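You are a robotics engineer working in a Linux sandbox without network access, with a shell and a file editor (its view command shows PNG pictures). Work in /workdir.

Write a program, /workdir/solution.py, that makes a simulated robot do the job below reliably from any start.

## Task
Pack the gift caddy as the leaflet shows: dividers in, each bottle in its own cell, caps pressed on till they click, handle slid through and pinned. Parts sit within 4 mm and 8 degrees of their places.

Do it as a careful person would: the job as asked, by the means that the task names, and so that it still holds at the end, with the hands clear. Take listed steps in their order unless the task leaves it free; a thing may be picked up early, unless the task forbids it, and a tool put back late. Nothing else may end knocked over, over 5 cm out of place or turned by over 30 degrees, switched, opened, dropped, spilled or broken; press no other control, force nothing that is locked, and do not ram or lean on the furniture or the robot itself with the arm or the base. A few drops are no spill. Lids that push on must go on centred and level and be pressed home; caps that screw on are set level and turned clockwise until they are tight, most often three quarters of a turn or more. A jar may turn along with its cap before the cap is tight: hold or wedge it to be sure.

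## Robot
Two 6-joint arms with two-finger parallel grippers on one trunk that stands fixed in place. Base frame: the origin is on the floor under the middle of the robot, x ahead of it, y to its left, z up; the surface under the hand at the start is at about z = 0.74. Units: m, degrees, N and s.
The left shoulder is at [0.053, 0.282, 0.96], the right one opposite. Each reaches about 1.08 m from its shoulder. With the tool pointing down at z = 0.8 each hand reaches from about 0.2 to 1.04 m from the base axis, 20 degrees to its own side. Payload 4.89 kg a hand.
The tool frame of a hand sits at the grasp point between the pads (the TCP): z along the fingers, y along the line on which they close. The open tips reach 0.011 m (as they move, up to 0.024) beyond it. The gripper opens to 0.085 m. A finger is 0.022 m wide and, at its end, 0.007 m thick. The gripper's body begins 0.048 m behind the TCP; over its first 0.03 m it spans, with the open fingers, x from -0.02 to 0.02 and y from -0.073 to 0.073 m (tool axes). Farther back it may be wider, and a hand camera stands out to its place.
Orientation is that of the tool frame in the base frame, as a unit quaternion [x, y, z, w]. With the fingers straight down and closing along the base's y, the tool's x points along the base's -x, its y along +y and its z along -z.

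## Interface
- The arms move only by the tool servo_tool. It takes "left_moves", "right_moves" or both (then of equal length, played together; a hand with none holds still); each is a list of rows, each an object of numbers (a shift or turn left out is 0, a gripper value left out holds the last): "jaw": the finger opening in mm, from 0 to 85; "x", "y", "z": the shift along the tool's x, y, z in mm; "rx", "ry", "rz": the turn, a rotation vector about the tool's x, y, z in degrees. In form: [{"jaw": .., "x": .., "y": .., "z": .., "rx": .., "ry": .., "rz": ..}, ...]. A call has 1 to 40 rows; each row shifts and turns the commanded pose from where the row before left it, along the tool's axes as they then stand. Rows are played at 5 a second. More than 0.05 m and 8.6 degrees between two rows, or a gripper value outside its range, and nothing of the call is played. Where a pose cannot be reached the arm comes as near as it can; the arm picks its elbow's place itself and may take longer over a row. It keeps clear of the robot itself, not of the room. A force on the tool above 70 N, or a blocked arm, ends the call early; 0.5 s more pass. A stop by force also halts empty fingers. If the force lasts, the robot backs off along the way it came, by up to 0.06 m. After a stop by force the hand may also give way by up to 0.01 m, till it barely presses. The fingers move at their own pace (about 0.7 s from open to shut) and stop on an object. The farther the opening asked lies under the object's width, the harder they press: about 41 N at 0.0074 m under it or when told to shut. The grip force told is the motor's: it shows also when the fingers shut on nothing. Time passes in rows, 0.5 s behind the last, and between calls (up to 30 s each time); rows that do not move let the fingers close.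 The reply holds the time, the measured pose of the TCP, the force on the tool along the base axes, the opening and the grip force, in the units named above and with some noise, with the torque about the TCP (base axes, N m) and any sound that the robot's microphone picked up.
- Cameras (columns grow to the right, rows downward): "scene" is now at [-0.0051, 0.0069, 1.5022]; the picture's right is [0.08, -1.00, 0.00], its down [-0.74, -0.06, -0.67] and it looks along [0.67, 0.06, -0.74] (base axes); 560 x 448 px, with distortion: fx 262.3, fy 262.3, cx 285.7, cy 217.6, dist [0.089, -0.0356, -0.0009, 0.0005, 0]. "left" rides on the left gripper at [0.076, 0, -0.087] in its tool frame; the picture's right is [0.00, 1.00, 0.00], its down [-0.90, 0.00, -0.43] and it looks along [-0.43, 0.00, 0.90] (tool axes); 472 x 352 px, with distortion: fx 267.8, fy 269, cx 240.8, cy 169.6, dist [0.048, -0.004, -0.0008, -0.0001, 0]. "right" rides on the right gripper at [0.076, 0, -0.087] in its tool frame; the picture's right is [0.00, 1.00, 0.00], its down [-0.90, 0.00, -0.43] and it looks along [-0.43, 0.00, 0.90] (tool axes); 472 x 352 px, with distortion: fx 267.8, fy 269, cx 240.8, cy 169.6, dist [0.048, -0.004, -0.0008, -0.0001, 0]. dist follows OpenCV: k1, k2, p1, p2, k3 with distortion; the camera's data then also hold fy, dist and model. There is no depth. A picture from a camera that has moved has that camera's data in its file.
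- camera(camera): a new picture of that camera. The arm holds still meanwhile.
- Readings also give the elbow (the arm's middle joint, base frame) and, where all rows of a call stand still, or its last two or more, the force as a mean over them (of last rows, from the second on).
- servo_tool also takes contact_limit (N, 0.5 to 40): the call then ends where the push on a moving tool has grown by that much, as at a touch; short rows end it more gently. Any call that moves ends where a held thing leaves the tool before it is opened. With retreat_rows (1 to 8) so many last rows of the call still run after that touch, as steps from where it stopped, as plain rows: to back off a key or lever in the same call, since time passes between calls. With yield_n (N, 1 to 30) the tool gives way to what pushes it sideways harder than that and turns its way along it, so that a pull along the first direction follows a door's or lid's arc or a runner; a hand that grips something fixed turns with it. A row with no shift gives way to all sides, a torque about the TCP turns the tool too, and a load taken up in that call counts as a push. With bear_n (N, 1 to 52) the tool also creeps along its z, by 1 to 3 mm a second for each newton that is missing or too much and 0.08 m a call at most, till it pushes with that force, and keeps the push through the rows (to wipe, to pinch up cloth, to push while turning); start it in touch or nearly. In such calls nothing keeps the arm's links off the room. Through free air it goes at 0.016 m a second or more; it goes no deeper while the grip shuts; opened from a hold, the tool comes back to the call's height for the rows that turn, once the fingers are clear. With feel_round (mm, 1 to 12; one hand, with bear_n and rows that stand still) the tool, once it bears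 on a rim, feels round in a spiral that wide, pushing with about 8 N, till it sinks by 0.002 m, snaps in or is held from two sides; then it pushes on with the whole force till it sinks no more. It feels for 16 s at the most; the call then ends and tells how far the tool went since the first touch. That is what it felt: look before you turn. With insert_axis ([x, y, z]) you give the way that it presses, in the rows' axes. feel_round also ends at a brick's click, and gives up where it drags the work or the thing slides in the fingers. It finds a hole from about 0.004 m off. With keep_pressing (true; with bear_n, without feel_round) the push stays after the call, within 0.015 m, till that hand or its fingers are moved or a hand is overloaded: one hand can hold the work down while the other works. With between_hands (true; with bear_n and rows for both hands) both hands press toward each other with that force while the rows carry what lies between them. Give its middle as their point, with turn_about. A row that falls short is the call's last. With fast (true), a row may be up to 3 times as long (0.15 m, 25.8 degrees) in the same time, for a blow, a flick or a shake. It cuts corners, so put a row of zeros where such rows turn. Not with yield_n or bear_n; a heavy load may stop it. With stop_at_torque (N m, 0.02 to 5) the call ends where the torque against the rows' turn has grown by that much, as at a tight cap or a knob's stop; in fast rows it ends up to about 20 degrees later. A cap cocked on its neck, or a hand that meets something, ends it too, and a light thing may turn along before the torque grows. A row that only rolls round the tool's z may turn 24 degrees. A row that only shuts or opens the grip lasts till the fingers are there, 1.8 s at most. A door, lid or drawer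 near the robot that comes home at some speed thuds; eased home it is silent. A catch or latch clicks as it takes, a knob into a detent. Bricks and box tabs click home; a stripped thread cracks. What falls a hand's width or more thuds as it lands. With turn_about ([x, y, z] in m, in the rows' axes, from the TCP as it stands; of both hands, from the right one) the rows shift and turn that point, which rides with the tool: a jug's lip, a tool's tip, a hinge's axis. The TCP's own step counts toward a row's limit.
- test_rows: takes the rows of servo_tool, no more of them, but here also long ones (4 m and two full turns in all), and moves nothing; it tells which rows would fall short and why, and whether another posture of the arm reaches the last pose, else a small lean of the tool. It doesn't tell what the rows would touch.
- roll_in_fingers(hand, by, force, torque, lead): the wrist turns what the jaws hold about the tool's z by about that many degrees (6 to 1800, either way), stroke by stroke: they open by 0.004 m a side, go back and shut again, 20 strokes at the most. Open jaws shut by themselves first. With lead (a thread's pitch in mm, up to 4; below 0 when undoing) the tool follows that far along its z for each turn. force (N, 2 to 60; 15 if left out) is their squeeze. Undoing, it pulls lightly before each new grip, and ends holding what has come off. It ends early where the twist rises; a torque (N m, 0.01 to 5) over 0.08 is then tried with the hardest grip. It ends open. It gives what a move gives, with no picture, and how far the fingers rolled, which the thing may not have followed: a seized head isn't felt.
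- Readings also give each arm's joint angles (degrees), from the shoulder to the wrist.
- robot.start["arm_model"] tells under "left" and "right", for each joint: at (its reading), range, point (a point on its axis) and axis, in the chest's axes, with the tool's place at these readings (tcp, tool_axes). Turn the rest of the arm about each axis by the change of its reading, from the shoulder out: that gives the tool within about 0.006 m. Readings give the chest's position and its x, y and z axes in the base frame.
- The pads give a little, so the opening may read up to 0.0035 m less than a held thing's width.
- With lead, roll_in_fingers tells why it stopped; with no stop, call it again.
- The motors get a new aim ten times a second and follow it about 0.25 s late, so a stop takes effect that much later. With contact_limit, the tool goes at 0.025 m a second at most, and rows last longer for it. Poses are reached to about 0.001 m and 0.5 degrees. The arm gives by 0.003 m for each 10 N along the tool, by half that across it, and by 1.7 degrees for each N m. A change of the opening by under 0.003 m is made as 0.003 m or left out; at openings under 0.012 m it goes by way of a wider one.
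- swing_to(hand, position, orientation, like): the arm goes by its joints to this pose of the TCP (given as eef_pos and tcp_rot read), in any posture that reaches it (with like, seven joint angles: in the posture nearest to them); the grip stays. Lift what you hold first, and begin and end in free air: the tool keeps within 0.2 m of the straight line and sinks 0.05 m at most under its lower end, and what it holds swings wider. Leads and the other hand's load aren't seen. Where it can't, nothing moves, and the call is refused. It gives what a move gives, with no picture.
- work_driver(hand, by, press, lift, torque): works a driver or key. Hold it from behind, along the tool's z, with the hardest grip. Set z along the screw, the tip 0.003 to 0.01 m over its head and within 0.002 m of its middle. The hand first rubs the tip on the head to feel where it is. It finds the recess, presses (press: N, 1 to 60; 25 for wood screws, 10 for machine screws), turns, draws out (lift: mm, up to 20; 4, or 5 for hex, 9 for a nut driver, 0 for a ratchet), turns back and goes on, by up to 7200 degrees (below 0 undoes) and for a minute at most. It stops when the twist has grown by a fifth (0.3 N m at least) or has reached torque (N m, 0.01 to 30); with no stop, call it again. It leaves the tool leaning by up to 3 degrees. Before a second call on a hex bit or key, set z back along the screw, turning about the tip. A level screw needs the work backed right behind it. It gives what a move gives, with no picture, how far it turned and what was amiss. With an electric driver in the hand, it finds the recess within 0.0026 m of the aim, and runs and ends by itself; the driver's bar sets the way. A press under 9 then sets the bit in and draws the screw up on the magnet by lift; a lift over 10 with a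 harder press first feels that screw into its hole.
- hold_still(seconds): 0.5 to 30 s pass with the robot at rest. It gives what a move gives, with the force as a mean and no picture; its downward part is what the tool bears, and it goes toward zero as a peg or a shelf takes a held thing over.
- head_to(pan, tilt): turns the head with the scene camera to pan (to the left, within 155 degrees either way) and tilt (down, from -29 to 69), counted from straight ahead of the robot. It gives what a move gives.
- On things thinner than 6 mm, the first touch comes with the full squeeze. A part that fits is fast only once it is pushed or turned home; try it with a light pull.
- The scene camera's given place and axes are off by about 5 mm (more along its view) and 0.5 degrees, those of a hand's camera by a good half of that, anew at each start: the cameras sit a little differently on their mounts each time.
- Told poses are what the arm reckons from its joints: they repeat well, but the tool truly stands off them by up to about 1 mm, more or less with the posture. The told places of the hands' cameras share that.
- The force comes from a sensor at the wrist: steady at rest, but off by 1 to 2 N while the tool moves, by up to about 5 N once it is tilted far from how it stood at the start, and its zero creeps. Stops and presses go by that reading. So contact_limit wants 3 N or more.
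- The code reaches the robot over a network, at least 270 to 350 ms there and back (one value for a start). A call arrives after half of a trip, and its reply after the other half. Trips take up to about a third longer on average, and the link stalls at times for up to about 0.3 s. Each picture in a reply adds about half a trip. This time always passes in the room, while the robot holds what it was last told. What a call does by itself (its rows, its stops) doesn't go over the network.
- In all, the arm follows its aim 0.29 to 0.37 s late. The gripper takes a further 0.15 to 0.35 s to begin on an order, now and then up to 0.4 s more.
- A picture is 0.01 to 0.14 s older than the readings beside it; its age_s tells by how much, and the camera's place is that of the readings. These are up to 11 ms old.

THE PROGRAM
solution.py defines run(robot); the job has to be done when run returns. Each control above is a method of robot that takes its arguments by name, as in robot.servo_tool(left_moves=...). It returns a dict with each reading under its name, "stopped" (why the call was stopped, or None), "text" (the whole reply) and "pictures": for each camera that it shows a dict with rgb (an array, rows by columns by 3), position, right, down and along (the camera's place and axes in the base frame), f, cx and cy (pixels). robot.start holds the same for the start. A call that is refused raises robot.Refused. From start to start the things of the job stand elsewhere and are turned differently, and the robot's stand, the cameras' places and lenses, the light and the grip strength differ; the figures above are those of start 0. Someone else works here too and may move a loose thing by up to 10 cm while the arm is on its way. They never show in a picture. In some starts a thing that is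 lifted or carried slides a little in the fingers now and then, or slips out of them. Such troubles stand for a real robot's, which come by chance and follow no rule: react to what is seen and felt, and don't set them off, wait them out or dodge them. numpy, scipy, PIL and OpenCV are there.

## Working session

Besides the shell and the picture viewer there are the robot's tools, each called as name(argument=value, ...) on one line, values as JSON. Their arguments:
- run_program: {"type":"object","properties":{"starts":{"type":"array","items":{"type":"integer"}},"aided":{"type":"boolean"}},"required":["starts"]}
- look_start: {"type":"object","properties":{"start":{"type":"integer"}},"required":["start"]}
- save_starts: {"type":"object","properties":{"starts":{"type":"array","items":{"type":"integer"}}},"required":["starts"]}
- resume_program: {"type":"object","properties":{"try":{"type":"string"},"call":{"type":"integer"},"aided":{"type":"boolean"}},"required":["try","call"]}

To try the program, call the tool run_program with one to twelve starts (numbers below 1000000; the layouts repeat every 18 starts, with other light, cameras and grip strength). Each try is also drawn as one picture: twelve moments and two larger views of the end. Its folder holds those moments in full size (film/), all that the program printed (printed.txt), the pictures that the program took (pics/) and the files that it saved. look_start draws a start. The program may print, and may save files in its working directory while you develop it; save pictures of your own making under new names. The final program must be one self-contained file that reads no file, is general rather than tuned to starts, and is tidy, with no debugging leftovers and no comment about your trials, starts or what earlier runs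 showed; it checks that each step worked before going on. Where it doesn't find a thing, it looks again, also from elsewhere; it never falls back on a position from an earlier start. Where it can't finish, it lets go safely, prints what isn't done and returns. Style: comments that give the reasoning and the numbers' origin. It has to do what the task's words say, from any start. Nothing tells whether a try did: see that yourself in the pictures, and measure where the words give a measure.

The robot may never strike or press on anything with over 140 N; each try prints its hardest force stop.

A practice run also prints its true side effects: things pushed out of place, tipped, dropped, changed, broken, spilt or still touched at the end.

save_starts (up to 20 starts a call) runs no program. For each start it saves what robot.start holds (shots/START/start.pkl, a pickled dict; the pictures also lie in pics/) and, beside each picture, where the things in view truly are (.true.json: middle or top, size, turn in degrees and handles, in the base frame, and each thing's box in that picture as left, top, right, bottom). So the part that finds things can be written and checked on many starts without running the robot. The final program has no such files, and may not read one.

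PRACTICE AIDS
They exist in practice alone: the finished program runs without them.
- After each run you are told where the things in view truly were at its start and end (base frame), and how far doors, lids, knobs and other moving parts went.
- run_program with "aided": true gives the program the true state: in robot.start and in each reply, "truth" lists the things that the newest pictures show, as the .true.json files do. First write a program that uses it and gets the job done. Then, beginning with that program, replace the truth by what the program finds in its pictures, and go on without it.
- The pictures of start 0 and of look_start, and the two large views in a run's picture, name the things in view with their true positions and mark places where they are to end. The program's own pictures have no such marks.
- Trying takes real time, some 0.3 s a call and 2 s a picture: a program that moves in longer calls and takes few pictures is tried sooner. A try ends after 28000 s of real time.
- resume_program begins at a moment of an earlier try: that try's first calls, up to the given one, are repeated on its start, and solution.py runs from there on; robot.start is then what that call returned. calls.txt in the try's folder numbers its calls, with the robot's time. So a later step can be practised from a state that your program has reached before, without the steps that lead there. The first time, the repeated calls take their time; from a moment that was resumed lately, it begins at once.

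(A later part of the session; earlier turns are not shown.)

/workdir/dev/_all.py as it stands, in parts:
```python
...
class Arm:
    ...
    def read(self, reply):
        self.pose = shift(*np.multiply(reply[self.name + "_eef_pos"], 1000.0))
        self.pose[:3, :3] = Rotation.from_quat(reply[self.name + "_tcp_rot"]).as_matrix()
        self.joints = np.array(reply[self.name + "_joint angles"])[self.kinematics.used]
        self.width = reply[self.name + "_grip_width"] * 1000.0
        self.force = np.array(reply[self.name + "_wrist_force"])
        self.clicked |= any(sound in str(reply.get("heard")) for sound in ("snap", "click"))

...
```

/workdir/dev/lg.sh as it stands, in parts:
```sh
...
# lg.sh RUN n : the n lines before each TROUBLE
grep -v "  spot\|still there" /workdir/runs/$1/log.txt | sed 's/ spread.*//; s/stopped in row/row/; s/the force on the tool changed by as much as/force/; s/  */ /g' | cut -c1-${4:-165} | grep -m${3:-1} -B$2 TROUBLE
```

```bash
cd /workdir && for s in 19 34 41; do echo "== $s"; awk '/=== step 17/,/=== step 19/' runs/015_start$s/log.txt | grep -v "  spot\|still there\|travel" | sed 's/ spread.*//; s/stopped in row/row/; s/the force on the tool changed by as much as/force/; s/  */ /g' | cut -c1-150 | head -70; done
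```

```text
== 19
[371 863s] === step 17
[371 863s] plan handle 3.8 left
[373 868s] fit230 handle 0.95/252 moved [0.5 0.4 0. 0. 0. 0. ]
[376 875s] grasp [-0.6 -0.8 -0.8 0.2 0.1 0.1] w 31.9 [ 1.6 -0.4 0.7]
[378 884s] lookout 0.59
[380 888s] fit231 caddy 0.88/126 moved [-0.6 -0.8 0.2 -0.1 -0. -0.3]
[381 888s] fit232 caddy 0.97/423 moved [ 0.7 2.7 -0.8 0.3 0.1 -0.1]
[381 888s] fit233 handle 0.89/285 moved [-0.2 0.4 1. -0. -0. 0.2]
[381 888s] fit234 handle 0.89/285 moved [-0.4 0.5 4. -0. 0.1 0.3]
[381 888s] hold vs grip [ 0.7 0.1 -0.2 -0. -0. -0.2]
[381 888s] off [-198.7 -1.7 35.6 0.2 -0.1 0.5]
[384 894s] fit235 caddy 0.95/36 moved [ 0.5 -0.2 -0.2 -0.1 -0. -0.2]
[385 894s] fit236 caddy 0.98/428 moved [ 0.2 2.9 -0.6 0.4 0.1 0.2]
[385 894s] fit237 handle 0.91/349 moved [ 0.1 0.6 -1.2 0. 0.4 0.1]
[385 894s] fit238 handle 0.90/346 moved [-0.4 0.7 1.9 0. 0.7 0.2]
[385 894s] hold vs grip [ 0.5 0.6 0.5 -0. 0.3 -0.3]
[385 894s] off [-183.4 0.3 -0.8 0.3 0.3 0.3]
[386 905s] stop left row 40 (left hand): force [ 1.3 -1.4 1.5]
[386 905s] end [-32.9 0.4 -0.7 -0.1 -0.1 0.3] [ 1.3 -1.4 1.5]
[387 907s] stop left row 5 (left hand): force w [ 2.1 -3.4 3.1]
[387 907s] end [-22.8 0.3 -0.8 -0.1 0.3 0.3] [ 2.1 -3.4 3.1]
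[388 909s] stop left row 6 (left hand): force w [ 2.7 -1.1 -0.2]
[388 909s] end [-9.3 0.2 -0.6 0. 0.3 0.3] [ 2.7 -1.1 -0.2]
[389 910s] stop left row 3 (left hand): force w [ 2.3 -1. 0.2]
[389 910s] end [-8.8 0. -0.1 -0.1 -0.1 -0. ] [ 2.3 -1. 0.2]
[390 912s] stop left row 3 (left hand): force w [ 2.5 1.2 -0.2]
[391 913s] stop left row 3 (left hand): force w [2.3 1.1 0.4]
[392 915s] stop left row 3 (left hand): force w [2.6 1. 0.1]
[393 916s] TROUBLE the handle is stuck
[420 952s] fit239 caddy 0.89/1821 moved [-0.2 0.7 0. -0. -0. 0.6]
[420 952s] fit240 rack 0.92/869 moved [-0.1 -0.3 0. 0. 0. -0. ]
[420 952s] fit241 pin 0.82/572 moved [-0.4 -1.5 0. 0. 0. -3.9]
[420 952s] fit242 handle 0.77/713 moved [-2. -0.6 0.3 0. -0. 0. ]
[420 952s] survey: missing []
[421 958s] lookout 0.55
[423 963s] fit243 caddy 0.94/364 moved [ 0.9 0.2 -0. 0.3 -0. 0. ]
[424 963s] fit244 caddy 0.96/365 moved [-0.6 1.9 -0.9 0.2 0.1 -0.4]
[424 963s] fit245 handle 0.78/364 moved [-1.4 -0.1 0.3 -0. 0. -0. ]
[424 963s] fit246 handle 0.78/364 moved [ 2.5 -0.1 0.3 -0. 0. -0. ]
[424 963s] seated handle [-1.4 -0.1 0.3 -0. -0. -0. ]
[424 963s] === step 18
[424 963s] plan pin 6.4 left
[427 974s] fit247 pin 0.89/201 moved [0.3 0.9 0. 0. 0. 1.8]
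[430 981s] grasp [-0.5 -0.1 -0.2 0.2 -0.2 -0.1] w 18.0 [ 0.3 0.5 -0.1]
[432 988s] lookout 0.42
[434 995s] fit248 caddy 0.93/207 moved [-1.4 0.1 -0.3 0. -0.2 -0. ]
[435 995s] fit249 caddy 0.95/481 moved [ 0.5 1.7 0.9 -0.1 0.2 -0.2]
[435 995s] fit250 handle 0.70/290 moved [ 0. 0.1 -0.9 -0. 0. -0. ]
[435 995s] fit251 pin 0.87/258 moved [ 0.5 -0.1 -0.6 -0. -0. -0. ]
[435 995s] fit252 pin 0.89/262 moved [-2.4 -0.1 -0.7 -0. -0.5 -0. ]
[435 995s] hold vs grip [ 0.4 0.1 0.9 -0. 0. 0. ]
[435 995s] off [-50.1 0.8 1. 0.1 0.1 -0. ]
[438 1001s] fit253 caddy 0.95/152 moved [-1.5 0.5 -0.7 0.2 -0. 0.1]
[439 1001s] fit254 caddy 0.97/490 moved [ 1.9 1.1 1.6 -0.2 0.2 -0.3]
[439 1001s] fit255 handle 0.72/254 moved [ 2.4 -0.3 -0.3 0. 0. -0. ]
[439 1001s] fit256 pin 0.79/229 moved [ 0.3 0. -1.8 0. 0. 0. ]
[439 1001s] fit257 pin 0.79/231 moved [-2.7 0. -1.9 -0. -0. 0.1]
[439 1001s] hold vs grip [-0.6 0. 2.4 -0. -0. -0. ]
[439 1001s] off [-27.5 0.7 -2.6 0.2 0.1 -0.2]
[440 1006s] stop left row 9 (left hand): force w [ 0.3 -1. 1.9]
[440 1006s] end [-20.8 -0.5 0.3 0.1 -0. -0.3] [ 0.3 -1. 1.9]
[441 1007s] stop left row 4 (left hand): force w [ 0.4 -1.1 1.9]
[441 1007s] end [-20.5 0.7 0.5 0.2 0.1 0.3] [ 0.4 -1.1 1.9]
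[444 1011s] fit258 caddy 0.96/231 moved [ 2.5 -0.5 1. -0.2 -0. -0. ]
[445 1011s] fit259 caddy 0.96/489 moved [-0.5 1.7 0.6 -0. 0.2 -0.2]
[445 1011s] fit260 handle 0.69/280 moved [ 1.1 0.1 0.1 0. 0. -0. ]
[445 1011s] fit261 pin 0.81/237 moved [-0.4 -0.2 2.6 -0. -0.1 -0.1]
[445 1011s] fit262 pin 0.84/244 moved [-3.4 -0.2 2.7 -0. -0.9 -0.2]
[445 1011s] hold vs grip [ 0.9 0.2 0.3 -0.1 0.1 0. ]
[445 1011s] off [-49.1 -0.4 -1.2 0.1 -0.1 0. ]
== 34
[354 823s] === step 17
[354 823s] plan handle 3.8 left
[357 831s] fit226 handle 0.95/253 moved [ 0.2 -0.4 0. 0. 0. -0.3]
[360 838s] grasp [-0.1 0.4 0.1 0. -0.4 0.1] w 32.0 [ 0.2 -0.3 0.8]
[362 846s] lookout 0.79
[364 851s] fit227 caddy 0.84/113 moved [-0.3 0.4 1.7 0.1 0.1 0.1]
[365 851s] fit228 caddy 0.97/457 moved [ 0.3 0.8 -1.5 -0.1 -0.1 0. ]
[365 851s] fit229 handle 0.90/328 moved [-0.1 -0. 0.8 -0. 0.4 -0. ]
[365 851s] fit230 handle 0.91/331 moved [-0.3 0. 3.9 -0.1 0.5 0. ]
[365 851s] hold vs grip [-0.1 0. -1.5 0. 0.4 0. ]
[365 851s] off [-200.3 1.2 35.3 -0.2 0.1 0.3]
[368 857s] fit231 caddy 0.81/34 moved [ 4.7 -0.1 0.6 -0.1 0. -0.1]
[369 857s] fit232 caddy 0.96/448 moved [-4.5 0.8 -2.1 -0.1 -0.1 0.2]
[369 857s] fit233 handle 0.87/385 moved [-0.6 -0. 0.5 -0. 0.1 0. ]
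[369 857s] fit234 handle 0.87/385 moved [-0.7 0. 3.5 -0. 0.2 0.1]
[369 857s] hold vs grip [ 0.4 -0. -2.2 0. 0.5 -0. ]
[369 857s] off [-187.9 0.3 -0.3 0.2 0. 0.3]
[371 870s] stop left row 9 (left hand): force w [0. 1.2 0.4]
[371 870s] end [-7.1 -0.7 -0.9 -0.4 0.1 -0.2] [0. 1.2 0.4]
[372 872s] stop left row 4 (left hand): force w [0.2 0.8 0.4]
[372 872s] end [-6.9 -0.6 -0.9 0.2 0.1 -0. ] [0.2 0.8 0.4]
[376 884s] fit235 caddy 0.85/123 moved [-4.6 0.4 -0.8 0.1 -0. 0.1]
[377 884s] fit236 caddy 0.96/453 moved [ 0.2 0.7 -1.3 -0. -0.1 -0.1]
[377 884s] fit237 handle 0.87/316 moved [ 0.3 0.1 -0.6 0. 0.1 0. ]
[377 884s] fit238 handle 0.87/318 moved [0.3 0.1 2.4 0. 0.1 0. ]
[377 884s] hold vs grip [ 0.1 0. -1.8 0. 0.6 -0. ]
[377 884s] off [-195.6 0.3 36.1 -0.4 -0.3 -0.1]
[380 890s] fit239 caddy 0.75/30 moved [ 5.9 -0.4 0.7 -0.1 0. -0.2]
[381 890s] fit240 caddy 0.95/440 moved [-5.8 0.9 -2. -0. -0.1 0.2]
[381 890s] fit241 handle 0.90/394 moved [-0.6 0. 0.7 -0. 0. 0.1]
[381 890s] fit242 handle 0.89/393 moved [-0.6 0. 3.7 -0. 0. 0.1]
[381 890s] hold vs grip [ 0.5 -0.1 -2.5 0. 0.6 -0.1]
[381 890s] off [-189.5 0.6 0. 0.2 -0.2 0.7]
[383 903s] stop left row 9 (left hand): force w [0.3 1.4 0.4]
[383 903s] end [-8.6 -0.8 -0.6 -0.2 0.1 -0.1] [0.3 1.4 0.4]
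[384 905s] stop left row 3 (left hand): force w [0.5 1.3 0. ]
[384 905s] end [-8.6 -0.7 -0.6 -0.2 0.1 -0.1] [0.5 1.3 0. ]
[388 916s] fit243 caddy 0.88/123 moved [-6. 0.1 -0.4 0.1 -0.1 0.2]
[389 916s] fit244 caddy 0.96/452 moved [ 0.3 0.9 -1.7 -0.1 -0.1 -0. ]
[389 916s] fit245 handle 0.88/315 moved [ 0.2 0.1 0. 0. -0.2 0.1]
[389 916s] fit246 handle 0.88/316 moved [ 0.3 0.1 3. -0. -0.2 0.1]
[389 916s] hold vs grip [ 0.4 -0. -2.3 0. 0.4 -0.2]
[389 916s] off [-192.7 1.1 35.9 -0.2 -0. 0.2]
[392 922s] fit247 caddy 0.87/34 moved [-2.1 -0.1 0.2 -0.1 0. -0.3]
[393 922s] fit248 caddy 0.96/451 moved [ 2.3 1. -1.9 -0.1 -0.1 0.2]
[393 922s] fit249 handle 0.94/409 moved [-0.4 -0.1 0.1 0. 0. -0. ]
[393 922s] fit250 handle 0.93/408 moved [-0.4 -0.1 3.1 0. 0.1 -0. ]
[393 922s] hold vs grip [ 0.7 -0.1 -2.5 0. 0.5 -0.1]
[393 922s] off [-181.3 -0.5 -0.6 -0.1 0.2 0.4]
[395 935s] stop left row 5 (left hand): force w [ 0.4 -0.5 0.1]
[395 935s] end [-16.9 -0.7 -1.3 0.3 0.4 0.1] [ 0.4 -0.5 0.1]
[396 936s] stop left row 4 (left hand): force w [ 0.6 -0.9 0. ]
[396 936s] end [-15.5 -0.2 0. -0.1 -0.3 -0.2] [ 0.6 -0.9 0. ]
[400 948s] fit251 caddy 0.84/113 moved [ 0.6 0.2 -0.4 0. 0.1 0.2]
[401 948s] fit252 caddy 0.97/455 moved [ 1.7 0.8 -1.5 -0.1 -0.2 -0. ]
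[401 948s] fit253 handle 0.91/324 moved [ 0.3 -0.3 -0.1 0. -0. -0.1]
[401 948s] fit254 handle 0.91/326 moved [ 0.4 -0.4 2.9 0.1 -0. -0.2]
[401 948s] hold vs grip [ 0.4 -0.2 -2.4 -0. 0.4 -0. ]
[401 948s] off [-200.6 0. 36. -0.1 -0.3 -0.5]
[404 954s] fit255 caddy 0.64/23 moved [ 3.4 -0.6 1. -0. 0.1 -0.4]
[405 954s] fit256 caddy 0.95/442 moved [-1.7 1.4 -2.5 -0.1 -0.2 0.4]
[405 954s] fit257 handle 0.87/366 moved [-1.2 -0.1 1.5 0. 0. -0.1]
[405 954s] fit258 handle 0.86/360 moved [-1.3 -0.1 4.6 0.1 0.1 -0.1]
[405 954s] hold vs grip [ 1.4 -0.1 -4.1 -0. 0.5 0.1]
[405 954s] off [-187.8 -1.5 0.8 0.2 -0.2 0.2]
[406 964s] stop left row 38 (left hand): force [-0.4 -0.6 0.3]
[406 964s] end [-54.7 0.6 -0. -0. -0.1 0.2] [-0.4 -0.6 0.3]
[407 967s] stop left row 10 (left hand): force [ 0.1 -1.3 1.2]
[407 967s] end [-23.2 0.4 -0.1 -0.1 0.1 0.1] [ 0.1 -1.3 1.2]
[408 968s] stop left row 3 (left hand): force w [ 0.4 -2.8 2.8]
== 41
[526 1144s] === step 17
[526 1144s] plan handle 4.2 left
[529 1152s] fit357 handle 0.98/261 moved [-0.3 0.2 0. 0. 0. 0. ]
[532 1158s] grasp [-0. -0.2 -0.2 0. -0.2 0. ] w 31.9 [-0.5 -3.1 0.3]
[534 1165s] lookout 0.8
[536 1170s] fit358 caddy 0.87/133 moved [ 1.9 0.8 -1.1 0. 0. 0. ]
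[537 1170s] fit359 caddy 0.86/473 moved [-0.1 -0.8 0.8 0. -0.2 0. ]
[537 1170s] fit360 handle 0.80/374 moved [-0.9 0.4 -0.8 -0. 0.1 0.1]
[537 1170s] fit361 handle 0.86/405 moved [-0. -0.3 2.1 -0.1 0.3 0. ]
[537 1170s] hold vs grip [ 1. 0.3 0.5 0. 0.1 -0.1]
[537 1170s] off [-203.8 -0.1 36.1 0. -0.2 0.4]
[540 1176s] fit362 caddy 0.87/74 moved [ 1.3 0.2 0.5 -0. 0.1 0.1]
[541 1176s] fit363 caddy 0.87/464 moved [-1.4 -1. 0.3 0. -0.3 -0.1]
[541 1176s] fit364 handle 0.86/447 moved [ 0.1 -0.6 0.7 -0. 0.2 -0. ]
[541 1176s] fit365 handle 0.85/439 moved [-0. -0.6 3.7 -0.1 0.3 -0. ]
[541 1176s] hold vs grip [ 0.6 -0.4 -0.3 0. 0.3 -0.1]
[541 1176s] off [-185.1 -0.1 -0.1 0.1 -0.1 0.2]
[543 1189s] stop left row 7 (left hand): force w [-2. -2.6 0.5]
[543 1189s] end [-7. -0.8 0.7 -0.1 -0.1 -0.1] [-2. -2.6 0.5]
[544 1190s] stop left row 3 (left hand): force w [-1.9 -2.3 0.8]
[544 1190s] end [-8. -0.9 0.5 -0.1 -0.2 -0.2] [-1.9 -2.3 0.8]
[545 1192s] stop left row 2 (left hand): force w [-0.9 -1.6 1.6]
[546 1193s] stop left row 3 (left hand): force w [-1.6 -2. -0.1]
[547 1194s] stop left row 2 (left hand): force w [-1.5 -1.5 0.1]
[548 1196s] TROUBLE the handle is stuck
[575 1233s] fit366 caddy 0.85/1640 moved [-2.6 0.3 -0. -0. 0. 0.1]
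[575 1233s] fit367 rack 0.89/565 moved [-0. 0.2 0. 0. 0. 0. ]
[575 1233s] fit368 pin 0.83/559 moved [ 0.1 -0.1 0. 0. 0. -0.1]
[575 1233s] fit369 handle 0.87/967 moved [-2.4 0.4 -0.7 -0. 0. -0. ]
[575 1233s] survey: missing []
[576 1240s] lookout 0.82
[578 1245s] fit370 caddy 0.93/378 moved [ 1.1 -0. -0.2 0. -0.1 -0.1]
[579 1245s] fit371 caddy 0.89/431 moved [-0.2 -1.2 0.6 0.1 -0.2 -0. ]
[579 1245s] fit372 handle 0.75/384 moved [-1.6 -0. -0.5 -0. 0. 0. ]
[579 1245s] fit373 handle 0.89/452 moved [-2.7 0.1 -0.5 -0. 0. 0. ]
[579 1245s] seated handle [-6.7 0.1 -0.5 0. 0. 0. ]
[582 1253s] stop left row 10 (left hand): force [-1. -1.4 0. ]
[582 1253s] press 4.2 [-1. -1.4 0. ] False
[584 1256s] fit374 caddy 0.92/300 moved [-0.3 -0.3 0.4 -0. -0.1 0.1]
[585 1256s] fit375 caddy 0.89/427 moved [ 0. -0.9 0.2 0.1 -0.1 -0.1]
[585 1256s] fit376 handle 0.85/311 moved [-0.5 0.2 -0.5 -0. 0. 0. ]
[585 1256s] fit377 handle 0.85/311 moved [ 3.5 0.2 -0.5 -0. 0. 0. ]
[585 1256s] seated handle [-0.5 0.2 -0.5 -0. 0. 0. ]
[585 1256s] === step 18
[585 1256s] plan pin 7.0 left
[588 1268s] fit378 pin 0.94/186 moved [-0.1 -0.5 0. 0. 0. -0.2]
[591 1274s] grasp [-0. 0.3 -0.1 -0.3 -0. -0.1] w 17.9 [-0.6 -3.2 0.2]
[593 1282s] lookout 0.76
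[595 1285s] fit379 caddy 0.87/228 moved [-0.4 -0.7 0.8 -0.2 -0. -0.1]
[596 1285s] fit380 caddy 0.90/425 moved [-0.4 -0.9 -0.9 0. -0.1 0. ]
[596 1285s] fit381 handle 0.91/448 moved [ 0.3 -0. 0.2 0. 0. -0. ]
[596 1285s] fit382 pin 0.91/287 moved [-0.4 -0.3 -0.1 -0. -0. -0.1]
[596 1285s] fit383 pin 0.91/289 moved [-3.4 -0.3 -0.1 -0. -0.1 -0.2]
[596 1285s] hold vs grip [-0.4 0.3 -0.1 -0.1 0. 0.1]
[596 1285s] off [-50.1 -0.5 1.6 -0.1 0.4 0. ]
[599 1292s] fit384 caddy 0.85/194 moved [ 0.1 -0.1 -0.7 -0.1 -0.1 -0. ]
[600 1292s] fit385 caddy 0.89/413 moved [-0.5 -0.9 -0.2 0.1 -0. 0.1]
[600 1292s] fit386 handle 0.91/429 moved [ 0.1 0.1 0.1 0. 0. -0. ]
[600 1292s] fit387 pin 0.92/298 moved [ 0. 0.1 -0.3 0. 0. 0. ]
[600 1292s] fit388 pin 0.93/298 moved [-3. 0.1 -0.3 0. 0. 0. ]
[600 1292s] hold vs grip [-0.5 0.2 0.1 -0.1 0. 0. ]
[600 1292s] off [-27.5 -0.2 -0.4 -0.1 -0. 0.1]
[601 1299s] end [-0.1 0.4 -0.1 -0. 0.5 -0.2] [-0.6 -5.5 4.3]
[604 1302s] fit389 caddy 0.83/182 moved [-0.9 -0.1 0.3 -0. 0.2 0. ]
[605 1302s] fit390 caddy 0.90/413 moved [ 0.4 -0.8 -0.5 0.1 -0.2 0. ]
[605 1302s] fit391 pin 0.83/239 moved [ 0.7 0.2 -0. -0. 0. -0. ]
[605 1302s] fit392 pin 0.84/240 moved [ 4.7 0.2 -0. -0. 0. -0. ]
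[605 1302s] seated pin [ 0.7 0.2 -0. -0. 0. -0. ]
[605 1302s] === step 19
```

```bash
cd /workdir && cat dev/calls.py; ls runs/015_start19 | head; grep -n "^38[5-9]\|^39[0-3]" runs/015_start19/calls.txt | cut -c1-400; python3 dev/calls.py 015_start19 left 384 393
```

```text
"""calls.py RUN hand a b : compact readings"""
import sys,pickle,numpy as np
log=pickle.load(open(f'/workdir/runs/{sys.argv[1]}/log.pkl','rb')); h=sys.argv[2]; base=log[0][1].get('base',0)
for k in range(int(sys.argv[3]),int(sys.argv[4])+1):
    n,kw,r=log[k-base]
    if n=='camera': print(k,'camera',kw['camera']); continue
    m=kw.get(h+'_moves') or []
    print(k,r['t'],len(m),'rows',{a:b for a,b in kw.items() if 'moves' not in a},np.round(np.array(r[h+'_eef_pos'])*1000,1),r[h+'_wrist_force'],r[h+'_wrist_torque'],r[h+'_grip_width'],r[h+'_gripper_force'],r.get('heard') or '',(r['stopped'] or '')[:int(sys.argv[5]) if len(sys.argv)>5 else 40])
calls.txt
film
film.png
fits
log.pkl
log.txt
pics
printed.txt
solution.py
state00_call0.pkl
385:385 894.8 s camera
386:386 904.9 s servo_tool
387:387 906.8 s servo_tool
388:388 908.9 s servo_tool
389:389 910.3 s servo_tool
390:390 911.8 s servo_tool
391:391 913.2 s servo_tool
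392:392 914.6 s servo_tool
393:393 916.1 s servo_tool
384 camera left
385 camera right
386 904.9 40 rows {'contact_limit': 5.0} [579.3 306.4 912.5] [1.3, -1.4, 1.5] [-0.15, 0.06, 0.03] 0.0319 27.7  stopped in row 40 (left hand): the force
387 906.8 12 rows {'contact_limit': 5.0} [579.  296.1 912.9] [2.1, -3.4, 3.1] [-0.17, 0.02, 0.28] 0.0319 28.0  stopped in row 5 (left hand): the force 
388 908.9 10 rows {'contact_limit': 5.0} [578.5 282.7 913.1] [2.7, -1.1, -0.2] [-0.04, 0.12, 0.29] 0.0319 28.2  stopped in row 6 (left hand): the force 
389 910.3 7 rows {'contact_limit': 5.0} [578.9 282.3 913.1] [2.3, -1.0, 0.2] [0.03, 0.13, 0.3] 0.0319 27.7  stopped in row 3 (left hand): the force 
390 911.8 40 rows {'contact_limit': 4.0} [579.3 285.3 913.1] [2.5, 1.2, -0.2] [0.02, 0.08, 0.3] 0.0319 27.5  stopped in row 3 (left hand): the force 
391 913.2 40 rows {'contact_limit': 4.0} [579.2 285.9 912.9] [2.3, 1.1, 0.4] [0.06, 0.12, 0.37] 0.0319 28.1  stopped in row 3 (left hand): the force 
392 914.6 40 rows {'contact_limit': 4.0} [579.  286.6 912.9] [2.6, 1.0, 0.1] [0.08, 0.11, 0.27] 0.0319 27.8  stopped in row 3 (left hand): the force 
393 916.1 1 rows {} [579.  286.2 911.9] [0.7, -0.2, -0.1] [0.02, 0.08, 0.03] 0.04 0.2  
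```

```bash
cd /workdir && cat dev/harness.py; cat dev/pp.py
```

```text
# ======================= development harness =======================
import pickle, time, os, re, io, base64, traceback
from PIL import Image, ImageDraw
np.set_printoptions(suppress=True, linewidth=200, precision=1)
DEV = dict(calls=0, t=0.0, fits=0, truth=None, log=[])
def six(T): return np.r_[T[:3, 3], rotvec(T)]
def note(*a):
    if 'file' not in DEV: DEV['file'] = open('log.txt', 'w')
    print(f"[{DEV['calls']} {DEV['t']:.0f}s]", *a, flush=True, file=DEV['file'])
def checkpoint(packer):
    number = DEV['step'] = DEV.get('step', -1) + 1
    note('=== step', number)
    robots = [packer.robot] + [a.robot for a in packer.arms]
    packer.robot = packer.arms[0].robot = packer.arms[1].robot = None
    try: pickle.dump(dump(packer), open(f"state{number:02d}_call{DEV['calls']}.pkl", 'wb'))
    finally: packer.robot, packer.arms[0].robot, packer.arms[1].robot = robots
def dump(packer):
    S = packer.scene
    return dict(arms=[{k: v for k, v in vars(a).items() if k in ('told_mount', 'mount', 'gains')} for a in packer.arms],
                parts=[dict(local=p.local, seat=p.seat, done=p.done, tried=p.tried, holder=p.holder and S.parts.index(p.holder)) for p in S.parts], backdrop=S.backdrop, top=S.top)
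def restore(packer, d):
    S = packer.scene
    for a, v in zip(packer.arms, d['arms']): vars(a).update(v)
    for p, v in zip(S.parts, d['parts']): vars(p).update(v); p.holder = None if v['holder'] is None else S.parts[v['holder']]
    S.backdrop, S.top = d['backdrop'], d['top']
def sounds(text): return [l for l in text.split('\n') if not re.match(r'(t:|stopped in|(left|right)[_ ](eef|tcp|wrist|grip|joint|elbow|mean)|chest|head|truth|(left|right) joints)', l)]
def draw_fit(f, k=0, size=(330, 270), pad=18):
    o = f.outlines[k]; hits = f.hits[sum(len(q.points) for q in f.outlines[:k]):][:len(o.points)] if f.count else np.zeros(len(o.points), bool)
    uv = o.view.project(place(f.pose, o.points)); h, w = o.view.rgb.shape[:2]
    x0, y0 = np.maximum(uv.min(0) - pad, 0).astype(int); x1, y1 = np.minimum(uv.max(0) + pad, (w, h)).astype(int)
    s = min(size[0] / (x1 - x0), size[1] / (y1 - y0))
    im = Image.fromarray(o.view.rgb[y0:y1, x0:x1]).resize((int((x1 - x0) * s), int((y1 - y0) * s)), Image.BICUBIC); d = ImageDraw.Draw(im)
    for (u, v), k in zip((uv - (x0, y0) + .5) * s, hits): d.rectangle([u - .5, v - .5, u + .5, v + .5], fill=(0, 255, 0) if k else (255, 0, 0))
    d.text((2, 2), f"#{DEV['fits']} {f.share:.2f}", fill=(255, 255, 0))
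    return im
def show(part, fit):
    DEV['fits'] += 1
    note(f"    fit{DEV['fits']} {part.name} {fit.share:.2f}/{fit.count} moved", six(inverse(part.pose) @ fit.pose), 'spread', fit.spread)
    try:
        os.makedirs('fits', exist_ok=True); ims = [draw_fit(fit, k) for k in range(len(fit.outlines))]
        W = Image.new('RGB', (sum(i.width for i in ims), max(i.height for i in ims)))
        for k, i in enumerate(ims): W.paste(i, (sum(j.width for j in ims[:k]), 0))
        W.save(f"fits/{DEV['fits']:03d}.png")
    except Exception as e: pass
class Spy:
    def __init__(self, robot): self.robot, self.start, self.Refused = robot, robot.start, robot.Refused; DEV['log'].append(('start', {}, robot.start))
    def __getattr__(self, name):
        def call(**kw):
            DEV['calls'] += 1
            r = getattr(self.robot, name)(**kw); DEV['t'] = r.get('t', DEV['t']); DEV['truth'] = r.get('truth', DEV['truth'])
            DEV['log'].append((name, kw, r))
            s = sounds(r.get('text', '')) if name != 'camera' else []
            if s: note('   said', s)
            return r
        return call
_run = run
def run(robot):
    try: _run(Spy(robot))
    except Exception as e: note(traceback.format_exc()); print('EXC', repr(e)[:200], 'call', DEV['calls'])
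    finally:
        if not DEV.get('replay'): pickle.dump(DEV['log'], open('log.pkl', 'wb'))
def dev_look(packer):
    for c in ('left','right','scene'): packer.robot.camera(camera=c)
"""pp.py RUN cols item.. : tile pictures by call number (from log.pkl), fN = fit N, FN = film N"""
import sys,pickle,glob; from PIL import Image,ImageDraw
d=sys.argv[1]; cols=int(sys.argv[2]); ims=[]
log=pickle.load(open(f'/workdir/runs/{d}/log.pkl','rb')); base=log[0][1].get('base',0)
for a in sys.argv[3:]:
    if a[0]=='F': im=Image.open(sorted(glob.glob(f'/workdir/runs/{d}/film/*'))[int(a[1:])]).convert('RGB')
    elif a[0]=='f': im=Image.open(f'/workdir/runs/{d}/fits/{int(a[1:]):03d}.png')
    else:
        n,*c=a.split(':'); k=int(n)-base
        while log[k][0]!='camera': k+=1
        im=Image.fromarray(list(log[k][2]['pictures'].values())[0]['rgb'])
        if c:
            x0,y0,x1,y1=map(int,c[0].split(',')); im=im.crop((x0,y0,x1,y1)); s=352/im.height; im=im.resize((int(im.width*s),352),Image.BICUBIC)
        ImageDraw.Draw(im).text((2,2),str(k+base),fill=(255,255,0))
    ims.append(im)
rows=[ims[i:i+cols] for i in range(0,len(ims),cols)]
W=Image.new('RGB',(max(sum(i.width+3 for i in r) for r in rows),sum(max(i.height for i in r)+3 for r in rows))); y=0
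for r in rows:
    x=0
    for i in r: W.paste(i,(x,y)); x+=i.width+3
    y+=max(i.height for i in r)+3
W.save('/workdir/pics/a.png')
```

```bash
cd /workdir && python3 dev/pp.py 015_start19 3 384 385 394 395 423 424 f245 f250
```

```text
(no output)
```

View /workdir/pics/a.png

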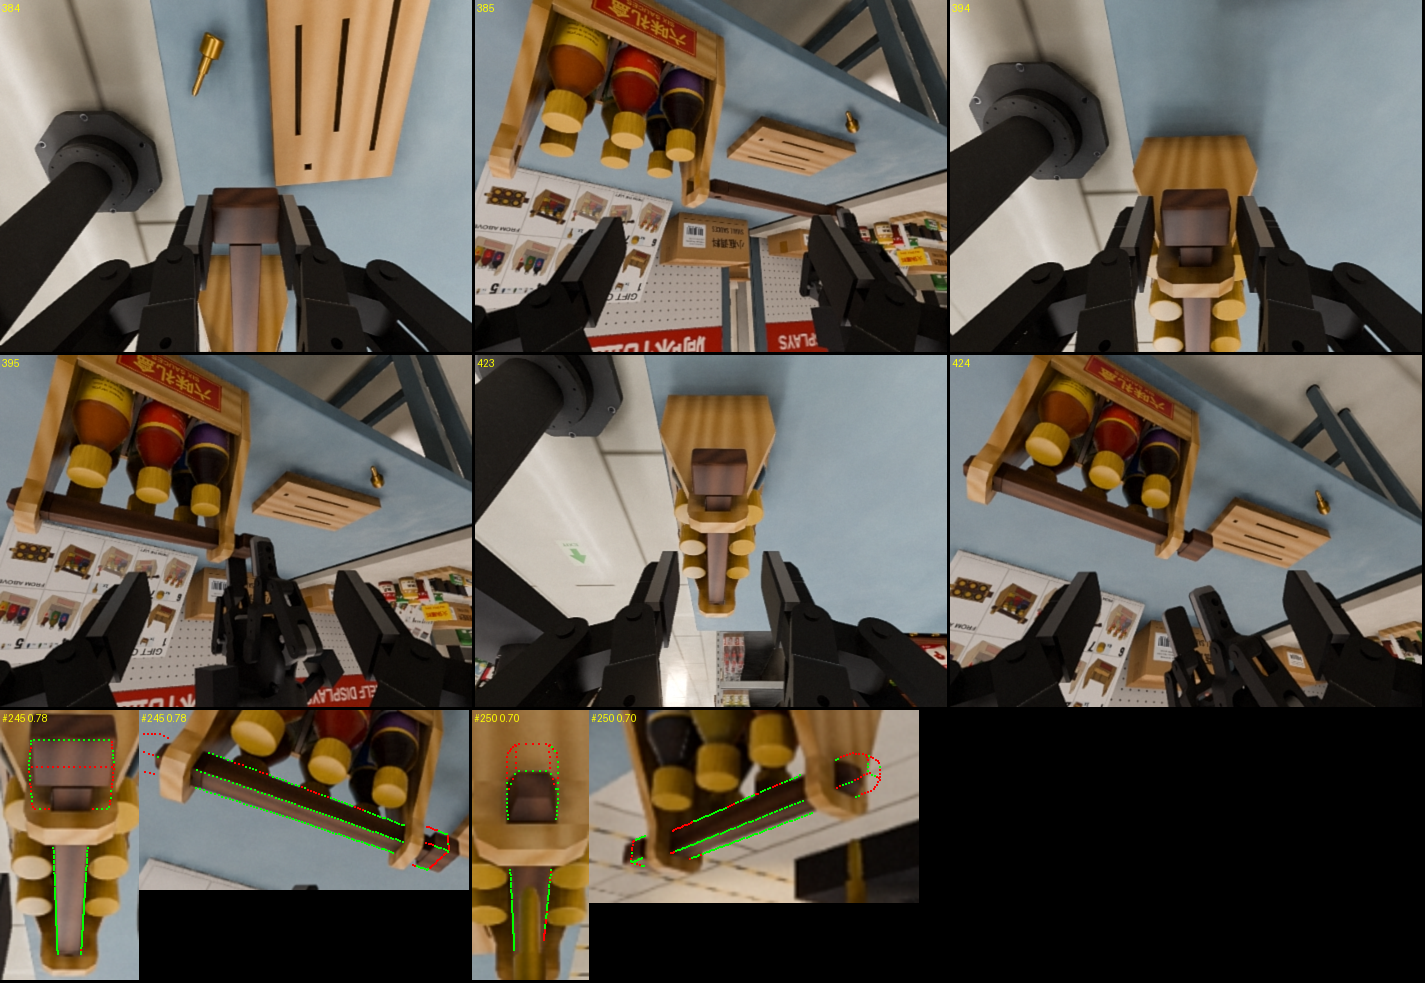

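```bash
cd /workdir && ls dev; cat > dev/seats.py <<'E'
import sys,glob,re,numpy as np,collections
num=lambda l:[float(x) for x in re.findall(r'-?\d+\.\d*',l)]
R=collections.defaultdict(list)
for d in sorted(sum([glob.glob(f'/workdir/runs/{p}*') for p in sys.argv[1:]],[])):
    L=open(d+'/log.txt').read().split('\n')
    for i,l in enumerate(L):
        if ']   seated' in l:
            kind=l.split('seated ')[1].split(' [')[0].split()[-1]
            if kind=='divider': kind=l.split('seated ')[1].split()[0]
            f=[re.search(r'(\d\.\d\d)/(\d+) moved \[(.*?)\]',x) for x in L[i-2:i]]
            if not all(f): continue
            reach={'long':12,'short':12,'bottle':8,'cap':4,'handle':4,'pin':4}[kind]; ax=0 if kind in('handle','pin') else 2; sg=1 if ax==0 else -1
            n=num(f[0][3].replace('. ','.0 ').replace('.]','.0'))[ax]; w=num(f[1][3].replace('. ','.0 '))[ax]-sg*reach
            R[kind].append((d.split('_start')[1],float(f[0][1]),float(f[1][1]),int(f[0][2]),-sg*n,-sg*w))
for k,v in R.items():
    a=np.array([x[1:] for x in v]); print(k,len(v),'near share pct',np.percentile(a[:,0],[0,10,50]).round(2),'count',np.percentile(a[:,2],[0,50]),'proud near',np.percentile(a[:,3],[0,50,100]).round(1),'far',np.percentile(a[:,4],[0,50,100]).round(1))
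    for x in v:
        if abs(x[4]-x[5])>1.0 or x[1]<0.66: print('    ',x[0],np.round(x[1:],2))
E
python3 dev/seats.py 014 015 | head -70
```

```text
_all.py
_resume.py
b1.py
b2.py
base.py
build.py
c1.py
c2.py
c3.py
cal.pkl
cal005.pkl
cal006.pkl
cal1.py
cal2.py
calls.py
capture.py
cases.py
col1.py
col2.py
col3.py
collect.py
d1.py
d2.py
dims.py
ex1.py
ex2.py
exp_slide.py
fits.py
gr.py
gr2.py
gr3.py
h1.py
h2.py
h3.py
h4.py
h5.py
harness.py
holds.sh
idt.py
ins.py
lg.sh
lib.py
m1.py
m2.py
m3.py
mock.py
mont.py
pad1.py
pad2.py
pad3.py
pp.py
probe.py
rect.py
rep.py
resume.py
rk.py
rl.py
s12.py
sv1.py
sv2.py
t1.py
t2.py
t3.py
t4.py
t5.py
tm.py
long 15 near share pct [0.66 0.68 0.72] count [236. 305.] proud near [-0.3 -0.1  0.2] far [-0.4  0.  25.6]
     32 [6.60e-01 5.30e-01 2.88e+02 2.00e-01 2.56e+01]
     30 [ 6.80e-01  6.30e-01  2.36e+02 -1.00e-01  2.50e+01]
short 30 near share pct [0.86 0.91 0.98] count [140.  183.5] proud near [-0.5 -0.1  0.3] far [-0.5 -0.1  0.3]
bottle 90 near share pct [0.58 0.74 0.83] count [ 78. 191.] proud near [-1.3  0.2  1.6] far [-2.6  0.7  7.9]
     20 [  0.58   0.58 135.     1.3    2.4 ]
     22 [  0.92   0.93 191.     1.2    4.8 ]
     22 [ 0.88  0.89 94.    0.4   1.7 ]
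     18 [  0.87   0.84 100.    -1.    -2.6 ]
     25 [  0.79   0.82 188.     1.     6.  ]
     28 [  0.74   0.77 198.     0.7    7.9 ]
     29 [ 0.79  0.66 80.   -0.9   1.1 ]
     31 [  0.88   0.91 233.     0.7    2.8 ]
     34 [ 0.76  0.78 81.    0.5   2.  ]
     35 [ 0.83  0.88 92.    0.3   1.9 ]
cap 89 near share pct [0.86 0.94 0.97] count [ 91. 154.] proud near [-2.2 -0.6  0.5] far [-3.9 -0.7  1.3]
     23 [  0.96   0.96 132.    -2.    -3.9 ]
     31 [  0.97   0.97 156.    -2.2   -3.6 ]
     34 [  0.94   0.93 139.    -1.5   -2.8 ]
handle 17 near share pct [0.74 0.77 0.9 ] count [311. 417.] proud near [-0.2  0.6  2.4] far [ 0.1  0.7 11.5]
     34 [ 7.40e-01  9.10e-01  3.45e+02 -2.00e-01  1.15e+01]
     41 [  0.75   0.89 384.     1.6    6.7 ]
pin 14 near share pct [0.5  0.6  0.84] count [ 70.  236.5] proud near [-0.8 -0.4  2. ] far [-0.8 -0.5  5.9]
     19 [ 0.5   0.51 98.    2.    2.  ]
     19 [ 0.51  0.49 70.    0.    5.9 ]
```

```bash
cd /workdir && awk '/=== step 18/,/=== step 19/' runs/015_start19/log.txt | grep -v "  spot\|still there\|travel" | sed 's/ spread.*//; s/stopped in row/row/; s/the force on the tool changed by as much as/force/; s/  */ /g' | cut -c1-250 | tail -32
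```

```text
[445 1011s] fit259 caddy 0.96/489 moved [-0.5 1.7 0.6 -0. 0.2 -0.2]
[445 1011s] fit260 handle 0.69/280 moved [ 1.1 0.1 0.1 0. 0. -0. ]
[445 1011s] fit261 pin 0.81/237 moved [-0.4 -0.2 2.6 -0. -0.1 -0.1]
[445 1011s] fit262 pin 0.84/244 moved [-3.4 -0.2 2.7 -0. -0.9 -0.2]
[445 1011s] hold vs grip [ 0.9 0.2 0.3 -0.1 0.1 0. ]
[445 1011s] off [-49.1 -0.4 -1.2 0.1 -0.1 0. ]
[448 1017s] fit263 caddy 0.93/151 moved [-1.6 0.4 -1.1 0.2 -0. 0.1]
[449 1017s] fit264 caddy 0.96/487 moved [ 1.1 1.3 1.7 -0.2 0.3 -0.3]
[449 1017s] fit265 handle 0.69/245 moved [-0.7 -0.2 -0.1 -0. -0. 0. ]
[449 1017s] fit266 pin 0.73/210 moved [ 0.2 0.3 -1.5 0. -0. 0. ]
[449 1017s] fit267 pin 0.80/231 moved [-2.6 0.2 -1.8 0. -1.4 0.1]
[449 1017s] hold vs grip [-0.1 -0.1 1.5 -0. 0.1 0. ]
[449 1017s] off [-27.6 0.6 1. -0.3 -0.1 -0.1]
[450 1021s] stop left row 9 (left hand): force w [-0.1 -1.4 2.2]
[450 1021s] end [-20.3 -0.2 0.6 0.2 -0.2 -0.1] [-0.1 -1.4 2.2]
[451 1023s] stop left row 5 (left hand): force w [ 0.2 -0.7 1. ]
[451 1023s] end [-20. 0.3 -0.7 0.2 0.5 0.1] [ 0.2 -0.7 1. ]
[452 1046s] said ['the left tool went since the first touch: [0.0009, -0.0068, -0.0584]']
[452 1046s] felt [ 0.7 -7.1 -80.1]
[453 1047s] end [60.2 0.1 6.3 -2.2 0.2 0.2] [ 0.4 -0.6 1.7]
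[456 1051s] fit268 caddy 0.86/151 moved [ 0.5 -0.4 0.8 -0.1 -0.2 0. ]
[457 1051s] fit269 caddy 0.97/480 moved [ 0.6 1.7 0.9 -0.1 0.4 -0.3]
[457 1051s] fit270 pin 0.50/98 moved [-2. -0.8 0.8 -0. 0. -0. ]
[457 1051s] fit271 pin 0.51/99 moved [ 2. -0.8 0.8 -0. 0. -0. ]
[457 1051s] seated pin [-2. -0.8 0.8 -0. 0. -0. ]
[460 1058s] press 5.9 [ 0.3 -0.5 2. ] False
[462 1060s] fit272 caddy 0.92/139 moved [-0.4 -0.2 -0.1 -0. 0.1 0.1]
[463 1060s] fit273 caddy 0.96/473 moved [ 0.9 1.8 1. -0.1 0.3 -0.3]
[463 1060s] fit274 pin 0.51/70 moved [-0. -2.8 -0.5 -0. -0. 0. ]
[463 1060s] fit275 pin 0.49/67 moved [-1.9 0.1 1.8 -0. -0. 0. ]
[463 1060s] seated pin [-0. -2.8 -0.5 0. -0. -0. ]
[463 1060s] === step 19
```

```bash
cd /workdir && awk '/=== step 1$/,0' runs/015_start21/log.txt | grep -v "  spot\|still there" | sed 's/ spread.*//; s/stopped in row/row/; s/the force on the tool changed by as much as/force/; s/  */ /g' | cut -c1-150 | grep -n "relocate caddy" ; awk '/relocate caddy/,0' runs/015_start21/log.txt | grep -v "  spot\|still there" | sed 's/ spread.*//; s/stopped in row/row/; s/the force on the tool changed by as much as/force/; s/  */ /g' | cut -c1-150 | head -75
```

```text
24:[46 104s] relocate caddy [625. -45.] -30 left
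[46 104s] relocate caddy [625. -45.] -30 left
[46 104s] travel right [ 450. -490. 1080.] room 40 h 185 False [0. 0.]
[47 109s] travel left [760.7 293. 971.1] room 40 h 185 False [0. 0.]
[49 112s] fit65 caddy 0.94/481 moved [ 0.2 -0. 0. 0. 0. 0.1]
[52 118s] grasp [-0.2 -0.3 0.7 0.2 -0. -0. ] w 10.0 [-0.5 0.1 1. ]
[53 120s] travel left [561.9 -8.4 930.4] room 22 h 185 False [0. 0.]
[55 125s] fit66 caddy 0.94/379 moved [-1.6 0.3 -1. -0. 0.6 0.1]
[55 125s] fit67 caddy 0.95/380 moved [-1.7 0.2 1.8 -0.1 0.6 0.1]
[55 125s] hold vs grip [-0.1 -0.1 -0.4 -0.6 0. -0.1]
[56 130s] stop left row 16 (left hand): force [ 0.2 0. -2.6]
[56 130s] down [ 0.7 0.3 0.1 -0.1 -0.2 -0.1] [ 0.2 0. -2.6]
[59 133s] fit68 caddy 0.97/514 moved [ 0.5 0.5 0. 0. 0. -0. ]
[59 133s] === step 2
[59 133s] plan long divider 7.9 left
[59 133s] travel left [635.9 519.6 859.6] room 35 h 185 False [0. 0.]
[61 138s] fit69 rack 1.00/87 moved [-0.1 0.1 0. 0. 0. -0. ]
[61 138s] fit70 long divider 0.89/176 moved [ 0.2 -0.4 0. 0. 0. 0.3]
[64 145s] grasp [ 0. -0. -0.2 0.1 0.4 -0.3] w 4.0 [ 0.6 0.6 -0.4]
[65 147s] travel left [586.8 -37.9 973.8] room 18 h 230 False [0. 0.]
[66 152s] lookout 0.79
[66 152s] travel right [ 557.6 -166.5 940.9] room 40 h 185 False [0. 0.]
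[68 156s] fit71 caddy 0.35/88 moved [ 4.1 -5.1 0.4 -0.1 -0.3 -3.6]
[68 156s] TROUBLE the caddy is not where it was
[71 156s] travel left [ 450. 490. 1080.] room 26 h 230 False [0. 0.]
[71 156s] travel right [ 450. -490. 1080.] room 40 h 185 False [0. 0.]
[71 156s] travel right [ 450. -490. 1080.] room 40 h 185 False [0. 0.]
[72 161s] travel left [720.4 225. 813.8] room 26 h 230 False [0. 0.]
[72 161s] set aside long divider [760. 225.] -180 left
[72 161s] travel left [720.4 225. 813.8] room 26 h 230 False [0. 0.]
[74 166s] fit72 long divider 0.81/70 moved [ 0. -0. 0. -0. 0. 0.]
[74 166s] fit73 long divider 0.85/70 moved [-0.4 0. 7.1 -0.1 0.9 -0. ]
[74 166s] hold vs grip [ 0. -0. 0.2 -0. -0. -0. ]
[75 170s] stop left row 14 (left hand): force [1.1 0.3 0. ]
[75 170s] down [ 0.1 -0. 0.1 0.3 -0.1 -0. ] [1.1 0.3 0. ]
[77 173s] travel left [ 450. 490. 1080.] room 40 h 185 False [0. 0.]
[100 203s] fit74 caddy 0.25/655 moved [ 2.9 0.6 0. 0. 0. -3.2]
[100 203s] fit75 rack 0.92/773 moved [ 0.1 -0.1 0. 0. 0. 0.1]
[100 203s] fit76 long divider 0.49/1020 moved [3.7 3.9 0. 0. 0. 0. ]
[100 203s] fit77 blue bottle 0.84/1258 moved [-0.2 0.2 0. 0. 0. 0. ]
[100 203s] fit78 green bottle 0.80/985 moved [-0.6 0.3 0. 0. 0. 0. ]
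[100 203s] fit79 white bottle 0.74/1186 moved [ 0.1 -0.1 0. 0. 0. 0. ]
[100 203s] fit80 purple bottle 0.83/1388 moved [-0.2 -0.2 0. 0. 0. 0. ]
[100 203s] fit81 red bottle 0.84/1353 moved [0.1 0.4 0. 0. 0. 0. ]
[100 203s] fit82 yellow bottle 0.87/1415 moved [ 0.1 -0. 0. 0. 0. 0. ]
[100 203s] fit83 cap 0.92/742 moved [-0. 0.1 0. 0. 0. 0. ]
[100 203s] fit84 cap 0.90/733 moved [0.5 0.9 0. 0. 0. 0. ]
[100 203s] fit85 cap 0.92/697 moved [-0. 0.2 0. 0. 0. 0. ]
[100 203s] fit86 cap 0.86/601 moved [0.1 0.2 0. 0. 0. 0. ]
[100 203s] fit87 cap 0.83/621 moved [ 0. -0.1 0. 0. 0. 0. ]
[100 203s] fit88 cap 0.90/746 moved [0.2 0.2 0. 0. 0. 0. ]
[100 203s] fit89 handle 0.94/1334 moved [ 0. 0. 0. 0. 0. -0.]
[100 203s] fit90 pin 0.79/813 moved [-0. 0.1 0. 0. 0. 0. ]
[100 203s] fit91 caddy 0.93/2352 moved [-1.6 -0.2 0. 0. 0. 3.7]
[100 203s] fit92 caddy 0.93/2352 moved [1.6 0.2 0. 0. 0. 3.7]
[100 203s] fit93 caddy 0.47/1193 moved [ 2.9 1.1 0. 0. 0. -2.3]
[100 203s] fit94 caddy 0.45/1148 moved [ 1.1 -1.2 0. 0. 0. -2.4]
[100 203s] fit95 caddy 0.51/1217 moved [5.9 1.9 0. 0. 0. 3.6]
[100 203s] fit96 caddy 0.51/1225 moved [-5.6 -1.8 0. 0. 0. 3.6]
[100 203s] fit97 caddy 0.40/678 moved [11. 8.4 0. 0. 0. 2.4]
[100 203s] fit98 caddy 0.39/662 moved [-10.9 -8.1 0. 0. 0. 2.5]
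[100 203s] fit99 long divider 0.50/632 moved [-2.5 1.9 0. 0. 0. -1.3]
[100 203s] survey: missing []
[100 203s] plan long divider 7.9 left
[100 203s] travel left [638.2 523. 859.6] room 40 h 185 False [0. 0.]
[102 231s] fit100 rack 1.00/94 moved [-0.1 -0.1 0. 0. 0. 0. ]
[102 231s] fit101 long divider 0.85/226 moved [-0.2 1.8 0. 0. 0. 1.4]
[105 237s] grasp [ 0.4 1. -0.4 -0.4 -0.1 0.2] w 0.0 [ 0.7 0.5 -0.5]
[106 239s] TROUBLE the fingers missed the long divider
[109 239s] travel left [ 450. 490. 1080.] room 18 h 185 False [0. 0.]
[109 239s] travel right [ 450. -490. 1080.] room 40 h 0 False [0. 0.]
[109 239s] travel left [ 450. 490. 1080.] room 18 h 185 False [0. 0.]
[132 270s] fit102 caddy 0.93/2334 moved [-0. 0.2 0. 0. 0. -0. ]
[132 270s] fit103 rack 0.93/780 moved [ 0.1 0. 0. 0. 0. -0. ]
[132 270s] fit104 blue bottle 0.81/1203 moved [0.2 0.4 0. 0. 0. 0. ]
[132 270s] fit105 green bottle 0.81/1000 moved [ 0.2 -0. 0. 0. 0. 0. ]
```

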